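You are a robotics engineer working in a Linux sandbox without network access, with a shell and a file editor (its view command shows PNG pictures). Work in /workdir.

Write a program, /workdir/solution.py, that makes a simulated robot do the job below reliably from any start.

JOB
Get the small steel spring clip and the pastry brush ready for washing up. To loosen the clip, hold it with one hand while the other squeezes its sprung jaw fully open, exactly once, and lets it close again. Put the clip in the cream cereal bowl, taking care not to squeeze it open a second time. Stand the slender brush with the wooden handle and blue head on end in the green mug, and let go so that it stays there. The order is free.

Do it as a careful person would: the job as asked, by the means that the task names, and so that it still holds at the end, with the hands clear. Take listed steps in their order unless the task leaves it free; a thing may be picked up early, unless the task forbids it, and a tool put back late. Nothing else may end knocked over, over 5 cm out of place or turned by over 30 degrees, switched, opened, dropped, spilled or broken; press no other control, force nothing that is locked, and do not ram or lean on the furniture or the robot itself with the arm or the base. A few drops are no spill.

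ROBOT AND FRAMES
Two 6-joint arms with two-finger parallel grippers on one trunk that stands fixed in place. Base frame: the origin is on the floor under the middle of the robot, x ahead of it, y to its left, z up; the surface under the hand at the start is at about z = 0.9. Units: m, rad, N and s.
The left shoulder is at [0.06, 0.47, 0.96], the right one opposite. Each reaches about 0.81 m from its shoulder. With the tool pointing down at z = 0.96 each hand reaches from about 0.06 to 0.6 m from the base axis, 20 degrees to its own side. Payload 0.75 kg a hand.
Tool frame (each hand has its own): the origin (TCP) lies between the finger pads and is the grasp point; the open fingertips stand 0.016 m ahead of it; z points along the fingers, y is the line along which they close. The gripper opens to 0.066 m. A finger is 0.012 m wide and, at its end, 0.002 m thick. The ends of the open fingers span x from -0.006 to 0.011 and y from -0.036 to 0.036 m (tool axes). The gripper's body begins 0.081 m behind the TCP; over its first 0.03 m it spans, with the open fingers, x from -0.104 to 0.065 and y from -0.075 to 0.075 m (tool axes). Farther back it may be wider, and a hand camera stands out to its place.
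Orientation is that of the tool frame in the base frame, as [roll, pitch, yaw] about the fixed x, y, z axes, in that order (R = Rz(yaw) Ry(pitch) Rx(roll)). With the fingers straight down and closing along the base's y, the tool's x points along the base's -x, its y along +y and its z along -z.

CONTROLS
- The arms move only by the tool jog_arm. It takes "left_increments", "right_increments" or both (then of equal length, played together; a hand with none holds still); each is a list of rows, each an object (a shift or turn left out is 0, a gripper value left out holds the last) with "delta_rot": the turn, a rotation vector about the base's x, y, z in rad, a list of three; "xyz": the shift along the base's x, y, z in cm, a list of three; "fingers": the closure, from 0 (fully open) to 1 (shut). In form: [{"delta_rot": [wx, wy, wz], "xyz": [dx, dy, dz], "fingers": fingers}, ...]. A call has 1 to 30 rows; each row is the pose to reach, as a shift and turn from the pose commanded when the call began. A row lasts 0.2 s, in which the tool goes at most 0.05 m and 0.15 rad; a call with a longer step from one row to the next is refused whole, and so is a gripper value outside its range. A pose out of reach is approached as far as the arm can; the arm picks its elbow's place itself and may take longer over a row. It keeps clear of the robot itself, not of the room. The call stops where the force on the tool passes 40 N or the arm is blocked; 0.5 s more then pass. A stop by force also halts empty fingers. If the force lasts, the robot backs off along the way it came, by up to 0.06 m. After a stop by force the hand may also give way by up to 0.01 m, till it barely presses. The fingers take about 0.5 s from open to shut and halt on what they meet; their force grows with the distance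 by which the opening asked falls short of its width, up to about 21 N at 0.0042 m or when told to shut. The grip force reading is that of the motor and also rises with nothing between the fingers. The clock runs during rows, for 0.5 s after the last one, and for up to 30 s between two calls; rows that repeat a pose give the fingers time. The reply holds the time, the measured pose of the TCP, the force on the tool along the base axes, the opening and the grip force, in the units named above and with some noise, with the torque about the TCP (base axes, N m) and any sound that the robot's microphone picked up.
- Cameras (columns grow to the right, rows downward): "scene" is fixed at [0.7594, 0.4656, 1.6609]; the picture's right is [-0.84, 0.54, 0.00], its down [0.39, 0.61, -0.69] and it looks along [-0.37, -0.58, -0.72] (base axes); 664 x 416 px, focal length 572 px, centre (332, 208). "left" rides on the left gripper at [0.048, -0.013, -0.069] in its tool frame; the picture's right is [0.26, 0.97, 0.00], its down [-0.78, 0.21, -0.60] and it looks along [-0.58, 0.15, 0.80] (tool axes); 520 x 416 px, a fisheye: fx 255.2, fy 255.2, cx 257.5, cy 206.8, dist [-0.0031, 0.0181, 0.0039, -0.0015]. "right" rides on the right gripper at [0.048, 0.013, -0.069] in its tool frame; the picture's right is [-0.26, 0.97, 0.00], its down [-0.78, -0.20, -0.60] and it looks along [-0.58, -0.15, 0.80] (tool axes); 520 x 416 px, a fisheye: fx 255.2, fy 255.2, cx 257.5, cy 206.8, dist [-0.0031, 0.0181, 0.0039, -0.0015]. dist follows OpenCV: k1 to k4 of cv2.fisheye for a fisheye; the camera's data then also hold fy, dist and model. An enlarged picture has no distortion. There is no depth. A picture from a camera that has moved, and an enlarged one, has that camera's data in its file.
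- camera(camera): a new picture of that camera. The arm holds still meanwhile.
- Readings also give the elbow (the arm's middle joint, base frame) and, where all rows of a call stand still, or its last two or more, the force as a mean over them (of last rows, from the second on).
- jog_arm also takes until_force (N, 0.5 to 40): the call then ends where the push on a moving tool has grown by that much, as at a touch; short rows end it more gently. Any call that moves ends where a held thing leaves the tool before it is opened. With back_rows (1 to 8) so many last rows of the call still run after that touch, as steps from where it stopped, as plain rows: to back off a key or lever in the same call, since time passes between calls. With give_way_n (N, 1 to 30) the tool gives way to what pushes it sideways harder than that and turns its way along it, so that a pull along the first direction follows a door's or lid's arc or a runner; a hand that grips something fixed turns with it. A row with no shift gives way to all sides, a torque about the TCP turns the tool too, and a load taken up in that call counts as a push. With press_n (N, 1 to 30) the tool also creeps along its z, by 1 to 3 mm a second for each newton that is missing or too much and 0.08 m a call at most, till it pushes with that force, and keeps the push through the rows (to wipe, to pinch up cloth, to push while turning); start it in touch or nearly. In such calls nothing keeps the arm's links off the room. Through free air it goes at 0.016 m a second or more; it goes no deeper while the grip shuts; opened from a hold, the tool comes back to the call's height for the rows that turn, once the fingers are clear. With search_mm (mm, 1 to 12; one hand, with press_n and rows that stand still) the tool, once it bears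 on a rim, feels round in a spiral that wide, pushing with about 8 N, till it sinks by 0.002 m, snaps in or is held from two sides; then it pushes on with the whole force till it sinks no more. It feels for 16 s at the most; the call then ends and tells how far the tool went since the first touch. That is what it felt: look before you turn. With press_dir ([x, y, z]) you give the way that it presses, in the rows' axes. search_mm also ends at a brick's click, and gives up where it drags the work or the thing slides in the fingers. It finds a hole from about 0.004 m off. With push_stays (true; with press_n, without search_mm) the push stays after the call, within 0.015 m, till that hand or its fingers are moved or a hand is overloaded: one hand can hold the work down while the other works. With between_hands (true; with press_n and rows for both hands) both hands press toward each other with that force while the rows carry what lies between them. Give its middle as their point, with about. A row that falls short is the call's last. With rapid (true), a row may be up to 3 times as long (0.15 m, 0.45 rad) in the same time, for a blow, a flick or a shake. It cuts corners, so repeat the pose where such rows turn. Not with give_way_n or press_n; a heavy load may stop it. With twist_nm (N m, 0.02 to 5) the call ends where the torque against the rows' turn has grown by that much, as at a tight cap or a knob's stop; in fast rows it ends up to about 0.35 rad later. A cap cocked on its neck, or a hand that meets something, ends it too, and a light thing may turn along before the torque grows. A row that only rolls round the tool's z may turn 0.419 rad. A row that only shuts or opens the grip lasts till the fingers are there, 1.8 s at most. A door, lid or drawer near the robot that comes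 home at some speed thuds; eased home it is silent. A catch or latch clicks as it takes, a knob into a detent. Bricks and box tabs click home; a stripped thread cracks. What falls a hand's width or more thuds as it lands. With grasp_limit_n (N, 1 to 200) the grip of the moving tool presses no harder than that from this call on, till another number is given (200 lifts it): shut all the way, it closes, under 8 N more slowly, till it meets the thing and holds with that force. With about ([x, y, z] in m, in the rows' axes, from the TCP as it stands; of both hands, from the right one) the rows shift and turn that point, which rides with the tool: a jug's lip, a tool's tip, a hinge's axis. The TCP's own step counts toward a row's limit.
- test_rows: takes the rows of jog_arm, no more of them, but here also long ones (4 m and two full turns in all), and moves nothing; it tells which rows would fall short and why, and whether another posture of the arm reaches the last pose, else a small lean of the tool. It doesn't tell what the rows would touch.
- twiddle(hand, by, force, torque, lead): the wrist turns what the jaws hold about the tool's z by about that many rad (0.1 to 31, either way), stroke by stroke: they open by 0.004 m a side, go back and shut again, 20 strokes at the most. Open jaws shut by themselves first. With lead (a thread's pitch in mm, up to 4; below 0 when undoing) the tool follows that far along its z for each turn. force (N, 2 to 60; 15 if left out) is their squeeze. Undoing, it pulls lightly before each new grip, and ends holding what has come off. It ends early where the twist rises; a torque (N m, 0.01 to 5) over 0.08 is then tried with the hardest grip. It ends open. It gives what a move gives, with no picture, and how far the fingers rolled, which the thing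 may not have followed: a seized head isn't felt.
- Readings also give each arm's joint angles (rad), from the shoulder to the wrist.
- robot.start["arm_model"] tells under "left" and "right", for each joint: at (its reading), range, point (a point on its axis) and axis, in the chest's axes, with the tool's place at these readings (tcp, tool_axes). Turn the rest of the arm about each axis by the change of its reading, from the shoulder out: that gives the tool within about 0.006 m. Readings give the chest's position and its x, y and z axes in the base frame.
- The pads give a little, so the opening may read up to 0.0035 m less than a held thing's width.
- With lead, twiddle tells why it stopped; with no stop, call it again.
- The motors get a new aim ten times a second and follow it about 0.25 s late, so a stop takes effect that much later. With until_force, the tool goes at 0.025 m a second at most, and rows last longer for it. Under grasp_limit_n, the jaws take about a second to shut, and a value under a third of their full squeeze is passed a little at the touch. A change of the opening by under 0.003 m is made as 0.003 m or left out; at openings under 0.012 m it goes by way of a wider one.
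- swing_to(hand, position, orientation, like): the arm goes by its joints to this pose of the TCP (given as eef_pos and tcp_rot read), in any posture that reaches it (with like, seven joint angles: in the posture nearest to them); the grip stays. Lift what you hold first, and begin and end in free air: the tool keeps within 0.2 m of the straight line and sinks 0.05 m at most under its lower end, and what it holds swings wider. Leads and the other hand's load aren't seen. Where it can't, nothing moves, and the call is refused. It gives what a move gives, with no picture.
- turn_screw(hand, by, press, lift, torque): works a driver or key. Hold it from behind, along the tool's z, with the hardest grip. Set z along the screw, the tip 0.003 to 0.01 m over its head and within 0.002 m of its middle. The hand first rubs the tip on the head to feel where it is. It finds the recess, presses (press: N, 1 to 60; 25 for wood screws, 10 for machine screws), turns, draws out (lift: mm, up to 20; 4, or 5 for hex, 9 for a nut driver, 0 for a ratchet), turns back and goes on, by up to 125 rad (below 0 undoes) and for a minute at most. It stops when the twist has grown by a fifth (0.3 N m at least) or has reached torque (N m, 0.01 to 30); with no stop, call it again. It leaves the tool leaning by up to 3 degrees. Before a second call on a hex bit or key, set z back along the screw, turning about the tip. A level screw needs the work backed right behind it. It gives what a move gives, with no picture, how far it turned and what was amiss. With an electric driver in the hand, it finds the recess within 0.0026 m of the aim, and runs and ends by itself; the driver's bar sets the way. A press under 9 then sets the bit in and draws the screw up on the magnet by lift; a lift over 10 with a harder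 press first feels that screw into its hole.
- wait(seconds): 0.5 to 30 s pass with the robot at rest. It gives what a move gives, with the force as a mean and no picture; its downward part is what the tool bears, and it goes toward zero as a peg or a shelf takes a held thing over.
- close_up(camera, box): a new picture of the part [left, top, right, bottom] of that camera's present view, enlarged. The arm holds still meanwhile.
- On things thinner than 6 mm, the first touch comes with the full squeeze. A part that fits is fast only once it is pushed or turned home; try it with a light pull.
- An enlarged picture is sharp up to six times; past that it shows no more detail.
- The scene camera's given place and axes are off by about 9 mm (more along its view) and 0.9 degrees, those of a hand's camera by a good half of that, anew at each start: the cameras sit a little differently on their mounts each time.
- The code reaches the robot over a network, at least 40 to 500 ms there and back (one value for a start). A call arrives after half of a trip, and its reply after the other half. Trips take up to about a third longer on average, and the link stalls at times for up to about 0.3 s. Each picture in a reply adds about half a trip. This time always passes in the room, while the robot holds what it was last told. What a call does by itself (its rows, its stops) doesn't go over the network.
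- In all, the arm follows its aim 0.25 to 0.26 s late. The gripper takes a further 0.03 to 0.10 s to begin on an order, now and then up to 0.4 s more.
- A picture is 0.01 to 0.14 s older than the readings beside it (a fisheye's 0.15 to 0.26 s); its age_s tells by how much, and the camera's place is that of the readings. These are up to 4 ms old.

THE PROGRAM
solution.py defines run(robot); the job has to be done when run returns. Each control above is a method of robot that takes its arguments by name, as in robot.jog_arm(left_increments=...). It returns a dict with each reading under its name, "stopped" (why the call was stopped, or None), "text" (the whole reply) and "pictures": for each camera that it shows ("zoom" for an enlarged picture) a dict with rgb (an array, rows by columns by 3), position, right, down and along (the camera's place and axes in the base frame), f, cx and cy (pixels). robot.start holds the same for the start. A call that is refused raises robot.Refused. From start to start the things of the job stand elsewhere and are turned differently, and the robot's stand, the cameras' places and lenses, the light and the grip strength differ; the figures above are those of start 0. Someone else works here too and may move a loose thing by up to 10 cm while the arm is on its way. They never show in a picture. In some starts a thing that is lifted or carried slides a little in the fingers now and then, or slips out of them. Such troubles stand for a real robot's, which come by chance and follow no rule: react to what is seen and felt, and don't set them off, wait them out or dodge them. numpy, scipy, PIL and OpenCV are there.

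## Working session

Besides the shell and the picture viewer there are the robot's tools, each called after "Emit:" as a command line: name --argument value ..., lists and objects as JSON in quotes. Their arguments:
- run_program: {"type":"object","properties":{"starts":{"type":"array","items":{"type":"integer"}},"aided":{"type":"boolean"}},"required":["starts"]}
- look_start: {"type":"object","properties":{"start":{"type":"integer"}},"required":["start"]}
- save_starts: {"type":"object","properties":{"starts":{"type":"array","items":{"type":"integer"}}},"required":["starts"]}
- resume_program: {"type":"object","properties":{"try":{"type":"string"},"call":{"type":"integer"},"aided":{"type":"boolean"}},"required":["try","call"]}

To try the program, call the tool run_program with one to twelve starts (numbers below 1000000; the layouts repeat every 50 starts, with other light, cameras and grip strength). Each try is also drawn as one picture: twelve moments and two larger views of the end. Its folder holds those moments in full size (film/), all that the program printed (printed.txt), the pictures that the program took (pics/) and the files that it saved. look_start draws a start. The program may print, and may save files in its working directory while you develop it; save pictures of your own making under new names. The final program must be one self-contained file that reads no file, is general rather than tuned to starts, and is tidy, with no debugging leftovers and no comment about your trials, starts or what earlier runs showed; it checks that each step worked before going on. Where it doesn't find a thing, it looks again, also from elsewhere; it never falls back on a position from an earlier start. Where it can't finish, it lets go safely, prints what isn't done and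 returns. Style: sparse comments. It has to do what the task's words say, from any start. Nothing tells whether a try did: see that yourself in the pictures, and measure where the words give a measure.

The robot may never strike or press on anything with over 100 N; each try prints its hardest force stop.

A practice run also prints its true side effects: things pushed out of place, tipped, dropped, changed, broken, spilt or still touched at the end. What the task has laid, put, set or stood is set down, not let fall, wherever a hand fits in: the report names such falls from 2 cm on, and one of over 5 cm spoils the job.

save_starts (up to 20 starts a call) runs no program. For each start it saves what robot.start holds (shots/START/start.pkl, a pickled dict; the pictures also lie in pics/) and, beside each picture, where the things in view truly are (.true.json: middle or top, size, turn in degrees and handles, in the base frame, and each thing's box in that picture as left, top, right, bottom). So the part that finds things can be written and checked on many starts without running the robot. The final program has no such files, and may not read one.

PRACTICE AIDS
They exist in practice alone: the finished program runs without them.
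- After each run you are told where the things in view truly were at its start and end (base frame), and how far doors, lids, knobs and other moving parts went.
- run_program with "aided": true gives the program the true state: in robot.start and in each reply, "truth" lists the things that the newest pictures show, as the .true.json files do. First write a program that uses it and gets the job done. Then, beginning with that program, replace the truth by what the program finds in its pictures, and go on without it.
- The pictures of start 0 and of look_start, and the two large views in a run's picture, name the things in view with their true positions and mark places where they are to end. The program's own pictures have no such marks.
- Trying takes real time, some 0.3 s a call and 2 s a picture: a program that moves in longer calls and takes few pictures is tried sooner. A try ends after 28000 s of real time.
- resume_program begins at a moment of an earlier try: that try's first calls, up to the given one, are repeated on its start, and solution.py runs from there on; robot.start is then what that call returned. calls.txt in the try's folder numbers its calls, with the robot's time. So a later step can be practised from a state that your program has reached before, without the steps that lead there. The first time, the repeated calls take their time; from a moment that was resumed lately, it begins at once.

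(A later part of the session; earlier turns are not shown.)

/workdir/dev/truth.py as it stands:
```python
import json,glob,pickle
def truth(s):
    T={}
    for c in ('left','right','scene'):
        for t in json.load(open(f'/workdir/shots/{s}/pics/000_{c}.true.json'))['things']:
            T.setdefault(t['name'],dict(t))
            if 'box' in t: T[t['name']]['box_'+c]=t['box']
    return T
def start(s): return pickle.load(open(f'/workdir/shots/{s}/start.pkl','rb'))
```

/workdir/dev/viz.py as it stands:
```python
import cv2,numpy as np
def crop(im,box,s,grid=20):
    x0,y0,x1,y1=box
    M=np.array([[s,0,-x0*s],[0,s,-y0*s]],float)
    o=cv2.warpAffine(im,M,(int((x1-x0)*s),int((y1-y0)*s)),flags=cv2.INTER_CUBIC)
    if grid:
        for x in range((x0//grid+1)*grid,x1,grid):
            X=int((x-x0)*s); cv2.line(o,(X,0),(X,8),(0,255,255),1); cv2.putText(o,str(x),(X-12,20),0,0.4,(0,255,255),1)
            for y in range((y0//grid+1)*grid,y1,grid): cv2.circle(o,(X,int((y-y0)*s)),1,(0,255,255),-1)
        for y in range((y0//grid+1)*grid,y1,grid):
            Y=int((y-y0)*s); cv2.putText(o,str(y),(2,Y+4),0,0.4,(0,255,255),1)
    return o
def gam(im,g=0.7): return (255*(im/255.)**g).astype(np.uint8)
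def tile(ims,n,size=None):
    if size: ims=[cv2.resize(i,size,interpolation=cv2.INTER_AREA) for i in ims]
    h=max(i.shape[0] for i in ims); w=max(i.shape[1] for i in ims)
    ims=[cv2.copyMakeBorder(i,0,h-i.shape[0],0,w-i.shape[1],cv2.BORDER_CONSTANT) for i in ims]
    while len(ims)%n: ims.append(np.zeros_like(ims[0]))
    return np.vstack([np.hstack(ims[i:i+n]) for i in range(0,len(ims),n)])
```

View /workdir/dev/ends.png

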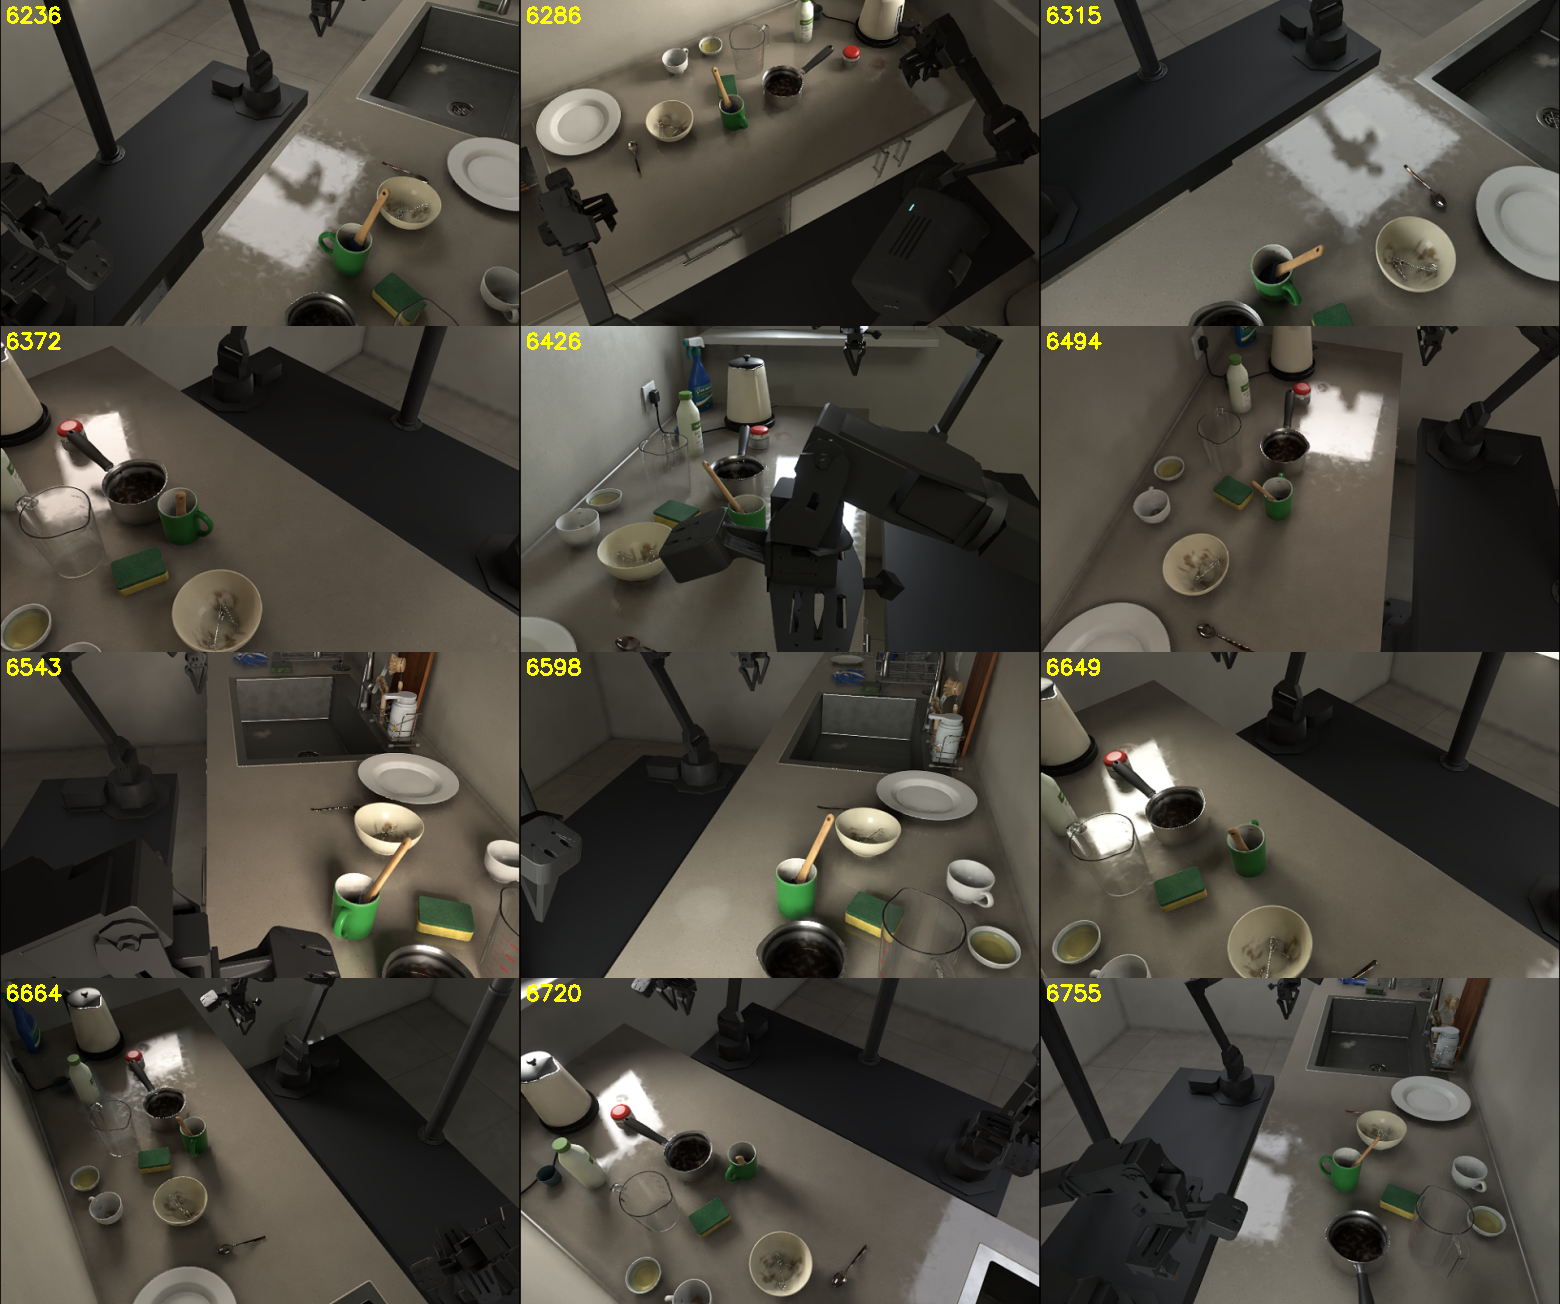

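Emit:
run_program --starts '[7002,7053,7104,7156,7207,7259,7310,7361,7413,7466,7517,7568]'

```text
start 7002: the program ran to its end; ended at 417 s after 134 calls; force stops 0; side effects: none; picture: runs/027_start7002/film.png
truly, at the start (base frame, m): wire hanging clip middle [0.274, 0.172, 0.906], turned -93.0 degrees; clip jaw middle [0.25, 0.173, 0.925], turned to -20.0 degrees (shut -20.0, open 24.0); used cereal bowl middle [0.626, 0.06, 0.934], turned -89.0 degrees; oil brush middle [0.354, -0.102, 0.906], turned 23.0 degrees; dial middle [0.565, -0.56, 0.948], turned to 0.0 degrees (shut 0.0, open 355.0); kitchen timer middle [0.565, -0.56, 0.917], turned -90.0 degrees; used teaspoon middle [0.56, 0.26, 0.907], turned -10.0 degrees; burnt milk pan middle [0.565, -0.35, 0.949], turned -82.0 degrees; cutlery unit drawer middle [0.498, 0.17, 0.777], slid to 0.0 (shut 0.0, open 0.565); kettle lid middle [0.644, -0.747, 1.115], turned to -0.0 degrees (shut 0.0, open 82.0)
truly, at the end (base frame, m): wire hanging clip middle [0.595, 0.064, 0.938], turned -172.0 degrees; clip jaw middle [0.613, 0.066, 0.913], turned to -20.0 degrees (shut -20.0, open 24.0); used cereal bowl middle [0.626, 0.06, 0.934], turned -89.0 degrees; oil brush middle [0.57, -0.125, 1.003], turned -148.0 degrees; dial middle [0.565, -0.56, 0.948], turned to 0.0 degrees (shut 0.0, open 355.0); burnt milk pan middle [0.565, -0.35, 0.949], turned -82.0 degrees; kitchen timer middle [0.565, -0.56, 0.917], turned -90.0 degrees; used teaspoon middle [0.56, 0.26, 0.907], turned -10.0 degrees
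truly, parts that move: clip jaw turns from -20 (shut) to 24 (open) degrees: -20 at the start, -20 to 24 on the way, -20 at the end; dial turns from 0 (shut) to 355 (open) degrees: 0 at the start, 0 to 0 on the way, 0 at the end; cutlery unit drawer slides from 0 (shut) to 565 (open) mm: 0 at the start, 0 to 0 on the way, 0 at the end; kettle lid turns from 0 (shut) to 82 (open) degrees: -0 at the start, -0 to -0 on the way, -0 at the end
Setback: the brush has left the right hand.
Done.

start 7053: the program ran to its end; ended at 333 s after 110 calls; force stops 0; side effects: none; picture: runs/027_start7053/film.png
truly, at the start (base frame, m): wire hanging clip middle [0.4, 0.164, 0.906], turned -127.0 degrees; clip jaw middle [0.381, 0.178, 0.925], turned to -20.0 degrees (shut -20.0, open 24.0); used cereal bowl middle [0.561, 0.144, 0.934], turned -94.0 degrees; oil brush middle [0.369, -0.189, 0.906], turned 104.0 degrees; mug top [0.478, -0.06, 0.907], turned -21.0 degrees; dial middle [0.565, -0.51, 0.948], turned to 0.0 degrees (shut 0.0, open 355.0); kitchen timer middle [0.565, -0.51, 0.917], turned -90.0 degrees; used mug middle [0.495, -0.067, 0.947], turned -21.0 degrees; burnt milk pan middle [0.565, -0.3, 0.949], turned -82.0 degrees; kettle lid middle [0.644, -0.697, 1.115], turned to -0.0 degrees (shut 0.0, open 82.0); used teaspoon middle [0.56, 0.31, 0.907], turned -10.0 degrees
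truly, at the end (base frame, m): wire hanging clip middle [0.561, 0.133, 0.92], turned 163.0 degrees; clip jaw middle [0.567, 0.159, 0.935], turned to -20.0 degrees (shut -20.0, open 24.0); used cereal bowl middle [0.561, 0.144, 0.934], turned -94.0 degrees; oil brush middle [0.506, -0.041, 1.007], turned -138.0 degrees; mug top [0.478, -0.06, 0.907], turned -21.0 degrees; dial middle [0.565, -0.51, 0.948], turned to 0.0 degrees (shut 0.0, open 355.0); kitchen timer middle [0.565, -0.51, 0.917], turned -90.0 degrees; burnt milk pan middle [0.565, -0.3, 0.949], turned -82.0 degrees; kettle lid middle [0.644, -0.697, 1.115], turned to -0.0 degrees (shut 0.0, open 82.0)
truly, parts that move: clip jaw turns from -20 (shut) to 24 (open) degrees: -20 at the start, -20 to 24 on the way, -20 at the end; dial turns from 0 (shut) to 355 (open) degrees: 0 at the start, 0 to 0 on the way, 0 at the end; kettle lid turns from 0 (shut) to 82 (open) degrees: -0 at the start, -0 to -0 on the way, -0 at the end; cutlery unit drawer slides from 0 (shut) to 565 (open) mm: 0 at the start, 0 to 0 on the way, 0 at the end
Done.

start 7104: the program ran to its end; ended at 321 s after 116 calls; force stops 0; side effects: none; picture: runs/027_start7104/film.png
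truly, at the start (base frame, m): wire hanging clip middle [0.245, 0.224, 0.899], turned 89.0 degrees; clip jaw middle [0.266, 0.225, 0.921], turned to -20.0 degrees (shut -20.0, open 24.0); used cereal bowl middle [0.682, 0.096, 0.934], turned 82.0 degrees; oil brush middle [0.39, -0.07, 0.906], turned 95.0 degrees; dial middle [0.565, -0.56, 0.948], turned to 0.0 degrees (shut 0.0, open 355.0); kitchen timer middle [0.565, -0.56, 0.917], turned -90.0 degrees; used teaspoon middle [0.56, 0.26, 0.907], turned -10.0 degrees; burnt milk pan middle [0.565, -0.35, 0.949], turned -82.0 degrees; used mug middle [0.52, -0.086, 0.947], turned 129.0 degrees; cutlery unit drawer middle [0.498, 0.17, 0.777], slid to 0.0 (shut 0.0, open 0.565); kettle lid middle [0.644, -0.747, 1.115], turned to -0.0 degrees (shut 0.0, open 82.0)
truly, at the end (base frame, m): wire hanging clip middle [0.649, 0.11, 0.938], turned -34.0 degrees; clip jaw middle [0.665, 0.102, 0.914], turned to -20.0 degrees (shut -20.0, open 24.0); used cereal bowl middle [0.682, 0.096, 0.934], turned 81.0 degrees; oil brush middle [0.559, -0.082, 1.002], turned -145.0 degrees; mug top [0.531, -0.1, 0.907], turned 129.0 degrees; dial middle [0.565, -0.56, 0.948], turned to 0.0 degrees (shut 0.0, open 355.0); burnt milk pan middle [0.565, -0.35, 0.949], turned -82.0 degrees; kitchen timer middle [0.565, -0.56, 0.917], turned -90.0 degrees
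truly, parts that move: clip jaw turns from -20 (shut) to 24 (open) degrees: -20 at the start, -20 to 24 on the way, -20 at the end; dial turns from 0 (shut) to 355 (open) degrees: 0 at the start, 0 to 0 on the way, 0 at the end; cutlery unit drawer slides from 0 (shut) to 565 (open) mm: 0 at the start, 0 to 0 on the way, 0 at the end; kettle lid turns from 0 (shut) to 82 (open) degrees: -0 at the start, -0 to -0 on the way, -0 at the end
Done.

start 7156: the program ran to its end; ended at 355 s after 143 calls; force stops 0; side effects: none; picture: runs/027_start7156/film.png
truly, at the start (base frame, m): wire hanging clip middle [0.473, 0.124, 0.906], turned -78.0 degrees; clip jaw middle [0.449, 0.118, 0.925], turned to -20.0 degrees (shut -20.0, open 24.0); used cereal bowl middle [0.581, 0.044, 0.934], turned 61.0 degrees; oil brush middle [0.356, -0.25, 0.906], turned 160.0 degrees; mug top [0.541, -0.192, 0.907], turned 110.0 degrees; used mug middle [0.535, -0.175, 0.947], turned 110.0 degrees; burnt milk pan middle [0.565, -0.4, 0.949], turned -82.0 degrees; used teaspoon middle [0.56, 0.21, 0.907], turned -10.0 degrees; sponge middle [0.665, -0.165, 0.916]; cutlery unit drawer middle [0.498, 0.12, 0.777], slid to 0.0 (shut 0.0, open 0.565)
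truly, at the end (base frame, m): wire hanging clip middle [0.591, 0.044, 0.919], turned -69.0 degrees; clip jaw middle [0.567, 0.034, 0.935], turned to -20.0 degrees (shut -20.0, open 24.0); used cereal bowl middle [0.581, 0.044, 0.934], turned 61.0 degrees; oil brush middle [0.575, -0.191, 1.003], turned -177.0 degrees; mug top [0.541, -0.192, 0.907], turned 110.0 degrees; burnt milk pan middle [0.565, -0.4, 0.949], turned -82.0 degrees; dial middle [0.565, -0.61, 0.948], turned to 0.0 degrees (shut 0.0, open 355.0); kitchen timer middle [0.565, -0.61, 0.917], turned -90.0 degrees; used mug middle [0.535, -0.175, 0.947], turned 110.0 degrees
truly, parts that move: clip jaw turns from -20 (shut) to 24 (open) degrees: -20 at the start, -20 to 24 on the way, -20 at the end; cutlery unit drawer slides from 0 (shut) to 565 (open) mm: 0 at the start, 0 to 0 on the way, 0 at the end; dial turns from 0 (shut) to 355 (open) degrees: 0 at the start, 0 to 0 on the way, 0 at the end
Setback: the brush does not come to rest over the mug.
Done.

start 7207: the program ran to its end; ended at 341 s after 111 calls; force stops 0; side effects: none; picture: runs/027_start7207/film.png
truly, at the start (base frame, m): wire hanging clip middle [0.378, 0.053, 0.906], turned -123.0 degrees; clip jaw middle [0.357, 0.066, 0.925], turned to -20.0 degrees (shut -20.0, open 24.0); used cereal bowl middle [0.485, 0.113, 0.934], turned -91.0 degrees; oil brush middle [0.305, -0.207, 0.906], turned -13.0 degrees; used mug middle [0.473, -0.112, 0.947], turned 178.0 degrees; burnt milk pan middle [0.565, -0.35, 0.949], turned -82.0 degrees; used teaspoon middle [0.56, 0.26, 0.907], turned -10.0 degrees; cutlery unit drawer middle [0.498, 0.17, 0.777], slid to 0.0 (shut 0.0, open 0.565)
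truly, at the end (base frame, m): wire hanging clip middle [0.494, 0.109, 0.924], turned 31.0 degrees; clip jaw middle [0.47, 0.092, 0.914], turned to -20.0 degrees (shut -20.0, open 24.0); used cereal bowl middle [0.485, 0.108, 0.934], turned -95.0 degrees; oil brush middle [0.519, -0.094, 1.006], turned -148.0 degrees; mug top [0.491, -0.112, 0.907], turned 178.0 degrees; dial middle [0.565, -0.56, 0.948], turned to 0.0 degrees (shut 0.0, open 355.0); kitchen timer middle [0.565, -0.56, 0.917], turned -90.0 degrees; burnt milk pan middle [0.565, -0.35, 0.949], turned -82.0 degrees
truly, parts that move: clip jaw turns from -20 (shut) to 24 (open) degrees: -20 at the start, -20 to 24 on the way, -20 at the end; cutlery unit drawer slides from 0 (shut) to 565 (open) mm: 0 at the start, 0 to 0 on the way, 0 at the end; dial turns from 0 (shut) to 355 (open) degrees: 0 at the start, 0 to 0 on the way, 0 at the end; left china cupboard door turns from 0 (shut) to 108 (open) degrees: 0 at the start, 0 to 0 on the way, 0 at the end
Done.

start 7259: the program ran to its end; ended at 313 s after 110 calls; force stops 0; side effects: none; picture: runs/027_start7259/film.png
truly, at the start (base frame, m): wire hanging clip middle [0.249, 0.194, 0.906], turned -15.0 degrees; clip jaw middle [0.244, 0.17, 0.925], turned to -20.0 degrees (shut -20.0, open 24.0); used cereal bowl middle [0.656, 0.118, 0.934], turned 91.0 degrees; oil brush middle [0.305, -0.186, 0.906], turned -129.0 degrees; used mug middle [0.47, -0.079, 0.947], turned -174.0 degrees; burnt milk pan middle [0.565, -0.35, 0.949], turned -82.0 degrees; used teaspoon middle [0.56, 0.26, 0.907], turned -10.0 degrees
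truly, at the end (base frame, m): wire hanging clip middle [0.669, 0.126, 0.927], turned 174.0 degrees; clip jaw middle [0.641, 0.124, 0.915], turned to -20.0 degrees (shut -20.0, open 24.0); used cereal bowl middle [0.656, 0.118, 0.934], turned 91.0 degrees; oil brush middle [0.522, -0.074, 1.005], turned -168.0 degrees; mug top [0.488, -0.077, 0.907], turned -174.0 degrees; dial middle [0.565, -0.56, 0.948], turned to 0.0 degrees (shut 0.0, open 355.0); burnt milk pan middle [0.565, -0.35, 0.949], turned -82.0 degrees; kitchen timer middle [0.565, -0.56, 0.917], turned -90.0 degrees
truly, parts that move: clip jaw turns from -20 (shut) to 24 (open) degrees: -20 at the start, -20 to 24 on the way, -20 at the end; dial turns from 0 (shut) to 355 (open) degrees: 0 at the start, 0 to 0 on the way, 0 at the end; cutlery unit drawer slides from 0 (shut) to 565 (open) mm: 0 at the start, 0 to 0 on the way, 0 at the end
Done.

start 7310: the program ran to its end; ended at 334 s after 117 calls; force stops 0; side effects: none; picture: runs/027_start7310/film.png
truly, at the start (base frame, m): wire hanging clip middle [0.459, 0.107, 0.906], turned -48.0 degrees; clip jaw middle [0.441, 0.09, 0.925], turned to -20.0 degrees (shut -20.0, open 24.0); used cereal bowl middle [0.64, 0.051, 0.934], turned 178.0 degrees; oil brush middle [0.301, -0.191, 0.906], turned 170.0 degrees; used mug middle [0.498, -0.114, 0.947], turned -29.0 degrees; burnt milk pan middle [0.565, -0.35, 0.949], turned -82.0 degrees; used teaspoon middle [0.56, 0.26, 0.907], turned -10.0 degrees; cutlery unit drawer middle [0.498, 0.17, 0.777], slid to 0.0 (shut 0.0, open 0.565)
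truly, at the end (base frame, m): wire hanging clip middle [0.644, 0.042, 0.919], turned -165.0 degrees; clip jaw middle [0.636, 0.067, 0.935], turned to -20.0 degrees (shut -20.0, open 24.0); used cereal bowl middle [0.64, 0.051, 0.934], turned 178.0 degrees; oil brush middle [0.514, -0.095, 1.007], turned -166.0 degrees; mug top [0.482, -0.105, 0.907], turned -29.0 degrees; dial middle [0.565, -0.56, 0.948], turned to 0.0 degrees (shut 0.0, open 355.0); kitchen timer middle [0.565, -0.56, 0.917], turned -90.0 degrees; burnt milk pan middle [0.565, -0.35, 0.949], turned -82.0 degrees
truly, parts that move: clip jaw turns from -20 (shut) to 24 (open) degrees: -20 at the start, -20 to 24 on the way, -20 at the end; cutlery unit drawer slides from 0 (shut) to 565 (open) mm: 0 at the start, 0 to 0 on the way, 0 at the end; dial turns from 0 (shut) to 355 (open) degrees: 0 at the start, 0 to 0 on the way, 0 at the end
Done.

start 7361: the program ran to its end; ended at 1120 s after 396 calls; force stops 0; side effects: none; picture: runs/027_start7361/film.png
truly, at the start (base frame, m): wire hanging clip middle [0.385, 0.158, 0.906], turned -134.0 degrees; clip jaw middle [0.367, 0.174, 0.925], turned to -20.0 degrees (shut -20.0, open 24.0); used cereal bowl middle [0.548, 0.152, 0.934], turned -55.0 degrees; oil brush middle [0.298, -0.134, 0.906], turned -176.0 degrees; mug top [0.487, -0.023, 0.907], turned -42.0 degrees; dial middle [0.565, -0.51, 0.948], turned to 0.0 degrees (shut 0.0, open 355.0); kitchen timer middle [0.565, -0.51, 0.917], turned -90.0 degrees; used mug middle [0.5, -0.035, 0.947], turned -42.0 degrees; used teaspoon middle [0.56, 0.31, 0.907], turned -10.0 degrees; burnt milk pan middle [0.565, -0.3, 0.949], turned -82.0 degrees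; kettle lid middle [0.644, -0.697, 1.115], turned to -0.0 degrees (shut 0.0, open 82.0); cutlery unit drawer middle [0.498, 0.22, 0.777], slid to 0.0 (shut 0.0, open 0.565)
truly, at the end (base frame, m): wire hanging clip middle [0.559, 0.151, 0.92], turned -66.0 degrees; clip jaw middle [0.535, 0.14, 0.935], turned to -20.0 degrees (shut -20.0, open 24.0); used cereal bowl middle [0.548, 0.152, 0.934], turned -55.0 degrees; oil brush middle [0.298, -0.134, 0.906], turned -176.0 degrees; mug top [0.487, -0.023, 0.907], turned -42.0 degrees; dial middle [0.565, -0.51, 0.948], turned to 0.0 degrees (shut 0.0, open 355.0); kitchen timer middle [0.565, -0.51, 0.917], turned -90.0 degrees; burnt milk pan middle [0.565, -0.3, 0.949], turned -82.0 degrees; used teaspoon middle [0.56, 0.31, 0.907], turned -10.0 degrees; kettle lid middle [0.644, -0.697, 1.115], turned to -0.0 degrees (shut 0.0, open 82.0)
truly, parts that move: clip jaw turns from -20 (shut) to 24 (open) degrees: -20 at the start, -20 to 24 on the way, -20 at the end; dial turns from 0 (shut) to 355 (open) degrees: 0 at the start, 0 to 0 on the way, 0 at the end; kettle lid turns from 0 (shut) to 82 (open) degrees: -0 at the start, -0 to -0 on the way, -0 at the end; cutlery unit drawer slides from 0 (shut) to 565 (open) mm: 0 at the start, 0 to 0 on the way, 0 at the end; soap pump slides from 0 (shut) to 11 (open) mm: -0 at the start, -0 to -0 on the way, -0 at the end
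Setback: the brush is not where it was.
Setback: the brush is not where it was.
Setback: the brush lies otherwise than expected.
Setback: the brush lies otherwise than expected.
Setback: the brush is not where it was.
Setback: the brush is not where it was.
Setback: the brush is not where it was.
Setback: the brush is not where it was.
Setback: the brush is not where it was.
Setback: the brush is not where it was.
Setback: the brush is not where it was.
Setback: the brush is not where it was.
Setback: the brush is not where it was.
Setback: the brush lies otherwise than expected.
Setback: the brush lies otherwise than expected.
Setback: the brush is not where it was.
Setback: the brush is not where it was.
Setback: the brush is not where it was.
Setback: the brush is not where it was.
Setback: the brush is not where it was.
Setback: the brush is not where it was.
Setback: the brush is not where it was.
Setback: the brush lies otherwise than expected.
Setback: the brush lies otherwise than expected.
Not done: the brush in the mug.

start 7413: the program ran to its end; ended at 338 s after 120 calls; force stops 0; side effects: none; picture: runs/027_start7413/film.png
truly, at the start (base frame, m): wire hanging clip middle [0.383, 0.024, 0.906], turned -65.0 degrees; clip jaw middle [0.361, 0.013, 0.925], turned to -20.0 degrees (shut -20.0, open 24.0); used cereal bowl middle [0.621, 0.136, 0.934], turned -175.0 degrees; oil brush middle [0.308, -0.204, 0.906], turned -89.0 degrees; used mug middle [0.491, -0.114, 0.947], turned 143.0 degrees; burnt milk pan middle [0.565, -0.35, 0.949], turned -82.0 degrees; used teaspoon middle [0.56, 0.26, 0.907], turned -10.0 degrees; sponge middle [0.665, -0.115, 0.916]
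truly, at the end (base frame, m): wire hanging clip middle [0.631, 0.135, 0.921], turned -78.0 degrees; clip jaw middle [0.603, 0.136, 0.935], turned to -20.0 degrees (shut -20.0, open 24.0); used cereal bowl middle [0.621, 0.136, 0.934], turned -175.0 degrees; oil brush middle [0.523, -0.096, 1.005], turned -124.0 degrees; mug top [0.505, -0.125, 0.907], turned 143.0 degrees; dial middle [0.565, -0.56, 0.948], turned to 0.0 degrees (shut 0.0, open 355.0); kitchen timer middle [0.565, -0.56, 0.917], turned -90.0 degrees; burnt milk pan middle [0.565, -0.35, 0.949], turned -82.0 degrees; used teaspoon middle [0.56, 0.26, 0.907], turned -10.0 degrees
truly, parts that move: clip jaw turns from -20 (shut) to 24 (open) degrees: -20 at the start, -20 to 24 on the way, -20 at the end; cutlery unit drawer slides from 0 (shut) to 565 (open) mm: 0 at the start, 0 to 0 on the way, 0 at the end; dial turns from 0 (shut) to 355 (open) degrees: 0 at the start, 0 to 0 on the way, 0 at the end; left china cupboard door turns from 0 (shut) to 108 (open) degrees: 0 at the start, 0 to 0 on the way, 0 at the end
Setback: the brush is not where it was.
Done.

start 7466: the program ran to its end; ended at 332 s after 109 calls; force stops 0; side effects: none; picture: runs/027_start7466/film.png
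truly, at the start (base frame, m): wire hanging clip middle [0.402, 0.089, 0.906], turned 138.0 degrees; clip jaw middle [0.418, 0.108, 0.925], turned to -20.0 degrees (shut -20.0, open 24.0); used cereal bowl middle [0.691, 0.106, 0.934], turned 84.0 degrees; oil brush middle [0.298, -0.096, 0.906], turned 100.0 degrees; used mug middle [0.474, -0.064, 0.947], turned 165.0 degrees; burnt milk pan middle [0.565, -0.3, 0.949], turned -82.0 degrees; used teaspoon middle [0.56, 0.31, 0.907], turned -10.0 degrees
truly, at the end (base frame, m): wire hanging clip middle [0.677, 0.122, 0.928], turned 119.0 degrees; clip jaw middle [0.691, 0.099, 0.914], turned to -20.0 degrees (shut -20.0, open 24.0); used cereal bowl middle [0.691, 0.106, 0.934], turned 84.0 degrees; oil brush middle [0.513, -0.045, 1.0], turned -132.0 degrees; mug top [0.491, -0.069, 0.907], turned 165.0 degrees; dial middle [0.565, -0.51, 0.948], turned to 0.0 degrees (shut 0.0, open 355.0); kitchen timer middle [0.565, -0.51, 0.917], turned -90.0 degrees; burnt milk pan middle [0.565, -0.3, 0.949], turned -82.0 degrees; kettle lid middle [0.644, -0.697, 1.115], turned to -0.0 degrees (shut 0.0, open 82.0)
truly, parts that move: clip jaw turns from -20 (shut) to 24 (open) degrees: -20 at the start, -20 to 24 on the way, -20 at the end; dial turns from 0 (shut) to 355 (open) degrees: 0 at the start, 0 to 0 on the way, 0 at the end; kettle lid turns from 0 (shut) to 82 (open) degrees: -0 at the start, -0 to -0 on the way, -0 at the end; cutlery unit drawer slides from 0 (shut) to 565 (open) mm: 0 at the start, 0 to 0 on the way, 0 at the end
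Done.

start 7517: the program ran to its end; ended at 318 s after 115 calls; force stops 0; side effects: none; picture: runs/027_start7517/film.png
truly, at the start (base frame, m): wire hanging clip middle [0.35, 0.19, 0.906], turned -57.0 degrees; clip jaw middle [0.33, 0.176, 0.925], turned to -20.0 degrees (shut -20.0, open 24.0); used cereal bowl middle [0.521, 0.078, 0.934], turned 6.0 degrees; oil brush middle [0.283, -0.079, 0.906], turned 60.0 degrees; mug top [0.523, -0.121, 0.907], turned 83.0 degrees; used mug middle [0.525, -0.103, 0.947], turned 83.0 degrees; used teaspoon middle [0.56, 0.26, 0.907], turned -10.0 degrees; burnt milk pan middle [0.565, -0.35, 0.949], turned -82.0 degrees; cutlery unit drawer middle [0.498, 0.17, 0.777], slid to 0.0 (shut 0.0, open 0.565)
truly, at the end (base frame, m): wire hanging clip middle [0.523, 0.098, 0.921], turned 27.0 degrees; clip jaw middle [0.532, 0.072, 0.936], turned to -20.0 degrees (shut -20.0, open 24.0); used cereal bowl middle [0.52, 0.083, 0.934], turned 12.0 degrees; oil brush middle [0.547, -0.099, 1.001], turned -125.0 degrees; mug top [0.523, -0.121, 0.907], turned 83.0 degrees; dial middle [0.565, -0.56, 0.948], turned to 0.0 degrees (shut 0.0, open 355.0); burnt milk pan middle [0.565, -0.35, 0.949], turned -82.0 degrees; kitchen timer middle [0.565, -0.56, 0.917], turned -90.0 degrees
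truly, parts that move: clip jaw turns from -20 (shut) to 24 (open) degrees: -20 at the start, -20 to 24 on the way, -20 at the end; cutlery unit drawer slides from 0 (shut) to 565 (open) mm: 0 at the start, 0 to 0 on the way, 0 at the end; dial turns from 0 (shut) to 355 (open) degrees: 0 at the start, 0 to 0 on the way, 0 at the end
Done.

start 7568: the program ran to its end; ended at 422 s after 148 calls; force stops 1, the hardest at 40 N; side effects: none; picture: runs/027_start7568/film.png
truly, at the start (base frame, m): wire hanging clip middle [0.421, 0.044, 0.906], turned 99.0 degrees; clip jaw middle [0.445, 0.048, 0.925], turned to -20.0 degrees (shut -20.0, open 24.0); used cereal bowl middle [0.579, 0.106, 0.934], turned -22.0 degrees; oil brush middle [0.326, -0.035, 0.906], turned -113.0 degrees; used mug middle [0.479, -0.132, 0.947], turned -172.0 degrees; burnt milk pan middle [0.565, -0.35, 0.949], turned -82.0 degrees; used teaspoon middle [0.56, 0.26, 0.907], turned -10.0 degrees
truly, at the end (base frame, m): wire hanging clip middle [0.571, 0.093, 0.92], turned 127.0 degrees; clip jaw middle [0.591, 0.111, 0.935], turned to -20.0 degrees (shut -20.0, open 24.0); used cereal bowl middle [0.576, 0.103, 0.934], turned -26.0 degrees; oil brush middle [0.53, -0.123, 1.005], turned -167.0 degrees; mug top [0.497, -0.129, 0.907], turned -172.0 degrees; dial middle [0.565, -0.56, 0.948], turned to 0.0 degrees (shut 0.0, open 355.0); burnt milk pan middle [0.565, -0.35, 0.949], turned -82.0 degrees; kitchen timer middle [0.565, -0.56, 0.917], turned -90.0 degrees; used teaspoon middle [0.56, 0.26, 0.907], turned -10.0 degrees
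truly, parts that move: clip jaw turns from -20 (shut) to 24 (open) degrees: -20 at the start, -20 to 24 on the way, -20 at the end; dial turns from 0 (shut) to 355 (open) degrees: 0 at the start, 0 to 0 on the way, 0 at the end; cutlery unit drawer slides from 0 (shut) to 565 (open) mm: 0 at the start, 0 to 0 on the way, 0 at the end
Setback: the brush is not where it was.
Setback: the brush has left the right hand.
Setback: the right arm was stopped: stopped in row 6 (right hand): the force on the tool passed its limit at 40 N (the readings are from after the stop); the commanded pose is now the measured one.
Done.
```

View /workdir/runs/027_start7361/film.png

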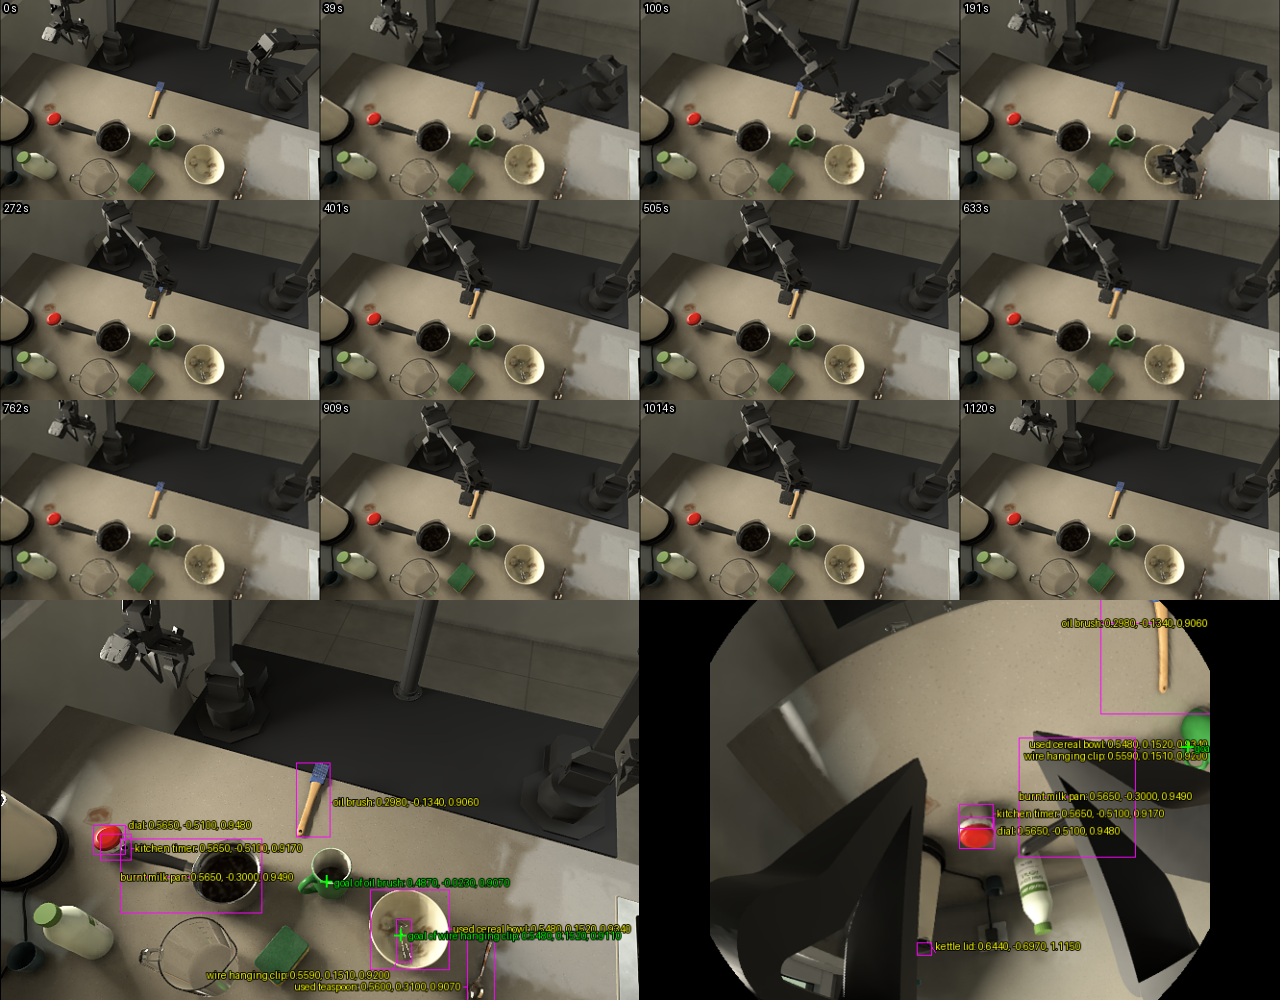

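```bash
cd /workdir/dev; cp ../solution.py final_026.py; ls ../runs/027_start7361/pics/*.png | xargs -n1 basename | tr '\n' ' '; cat > mon.py <<'E'
from lib import *
import os
run,a,b=sys.argv[1],int(sys.argv[2]),int(sys.argv[3])
ims=[]
for f in sorted(glob.glob(f'/workdir/runs/*{run}/pics/*.png')):
    n=os.path.basename(f)[:-4]
    if a<=int(n[:3])<=b:
        im=gam(cv2.imread(f)); im=cv2.resize(im,(400,320),interpolation=cv2.INTER_AREA); cv2.putText(im,n,(5,22),0,0.7,(0,255,255),2); ims.append(im)
ims=ims[:16]
while len(ims)%4: ims.append(ims[0]*0)
cv2.imwrite('v.png',np.vstack([np.hstack(ims[i:i+4]) for i in range(0,len(ims),4)]))
E
python mon.py 7361 85 200
```

```text
000_left.png 000_right.png 000_scene.png 001_scene.png 005_right.png 009_left.png 010_scene.png 011_zoom.png 014_left.png 015_zoom.png 020_zoom.png 024_zoom.png 032_zoom.png 035_zoom.png 038_zoom.png 044_zoom.png 047_zoom.png 055_zoom.png 058_zoom.png 066_zoom.png 069_left.png 070_zoom.png 074_left.png 075_zoom.png 083_left.png 084_zoom.png 089_right.png 090_right.png 095_right.png 097_scene.png 100_right.png 103_right.png 104_right.png 105_scene.png 107_right.png 110_right.png 111_right.png 115_right.png 120_right.png 121_right.png 126_right.png 131_right.png 132_right.png 136_right.png 138_scene.png 141_right.png 144_left.png 148_right.png 149_right.png 153_right.png 155_scene.png 158_right.png 160_right.png 161_right.png 163_scene.png 165_right.png 168_left.png 172_right.png 173_right.png 177_right.png 179_scene.png 182_right.png 185_left.png 189_right.png 190_right.png 194_right.png 196_scene.png 199_right.png 201_right.png 202_right.png 207_right.png 209_scene.png 212_right.png 215_left.png 219_right.png 220_right.png 224_right.png 226_scene.png 229_right.png 231_right.png 232_right.png 233_scene.png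 235_right.png 238_left.png 241_right.png 242_right.png 247_right.png 249_scene.png 252_right.png 254_right.png 255_right.png 259_right.png 264_right.png 265_right.png 270_right.png 272_right.png 277_right.png 279_right.png 280_scene.png 282_right.png 285_left.png 288_right.png 291_left.png 294_right.png 298_left.png 301_right.png 304_left.png 307_right.png 310_left.png 314_right.png 315_right.png 320_right.png 322_scene.png 325_right.png 328_left.png 331_right.png 332_right.png 336_right.png 338_scene.png 341_right.png 344_left.png 347_right.png 348_right.png 352_right.png 354_scene.png 357_right.png 360_left.png 363_right.png 364_right.png 369_right.png 371_scene.png 374_right.png 377_left.png 380_right.png 383_left.png 386_right.png 389_right.png 390_right.png 394_right.png 396_scene.png 399_right.png 402_left.png 405_right.png 406_right.png 410_right.png 412_scene.png 415_right.png 417_right.png 418_right.png 422_right.png 426_right.png 427_right.png 431_right.png 
```

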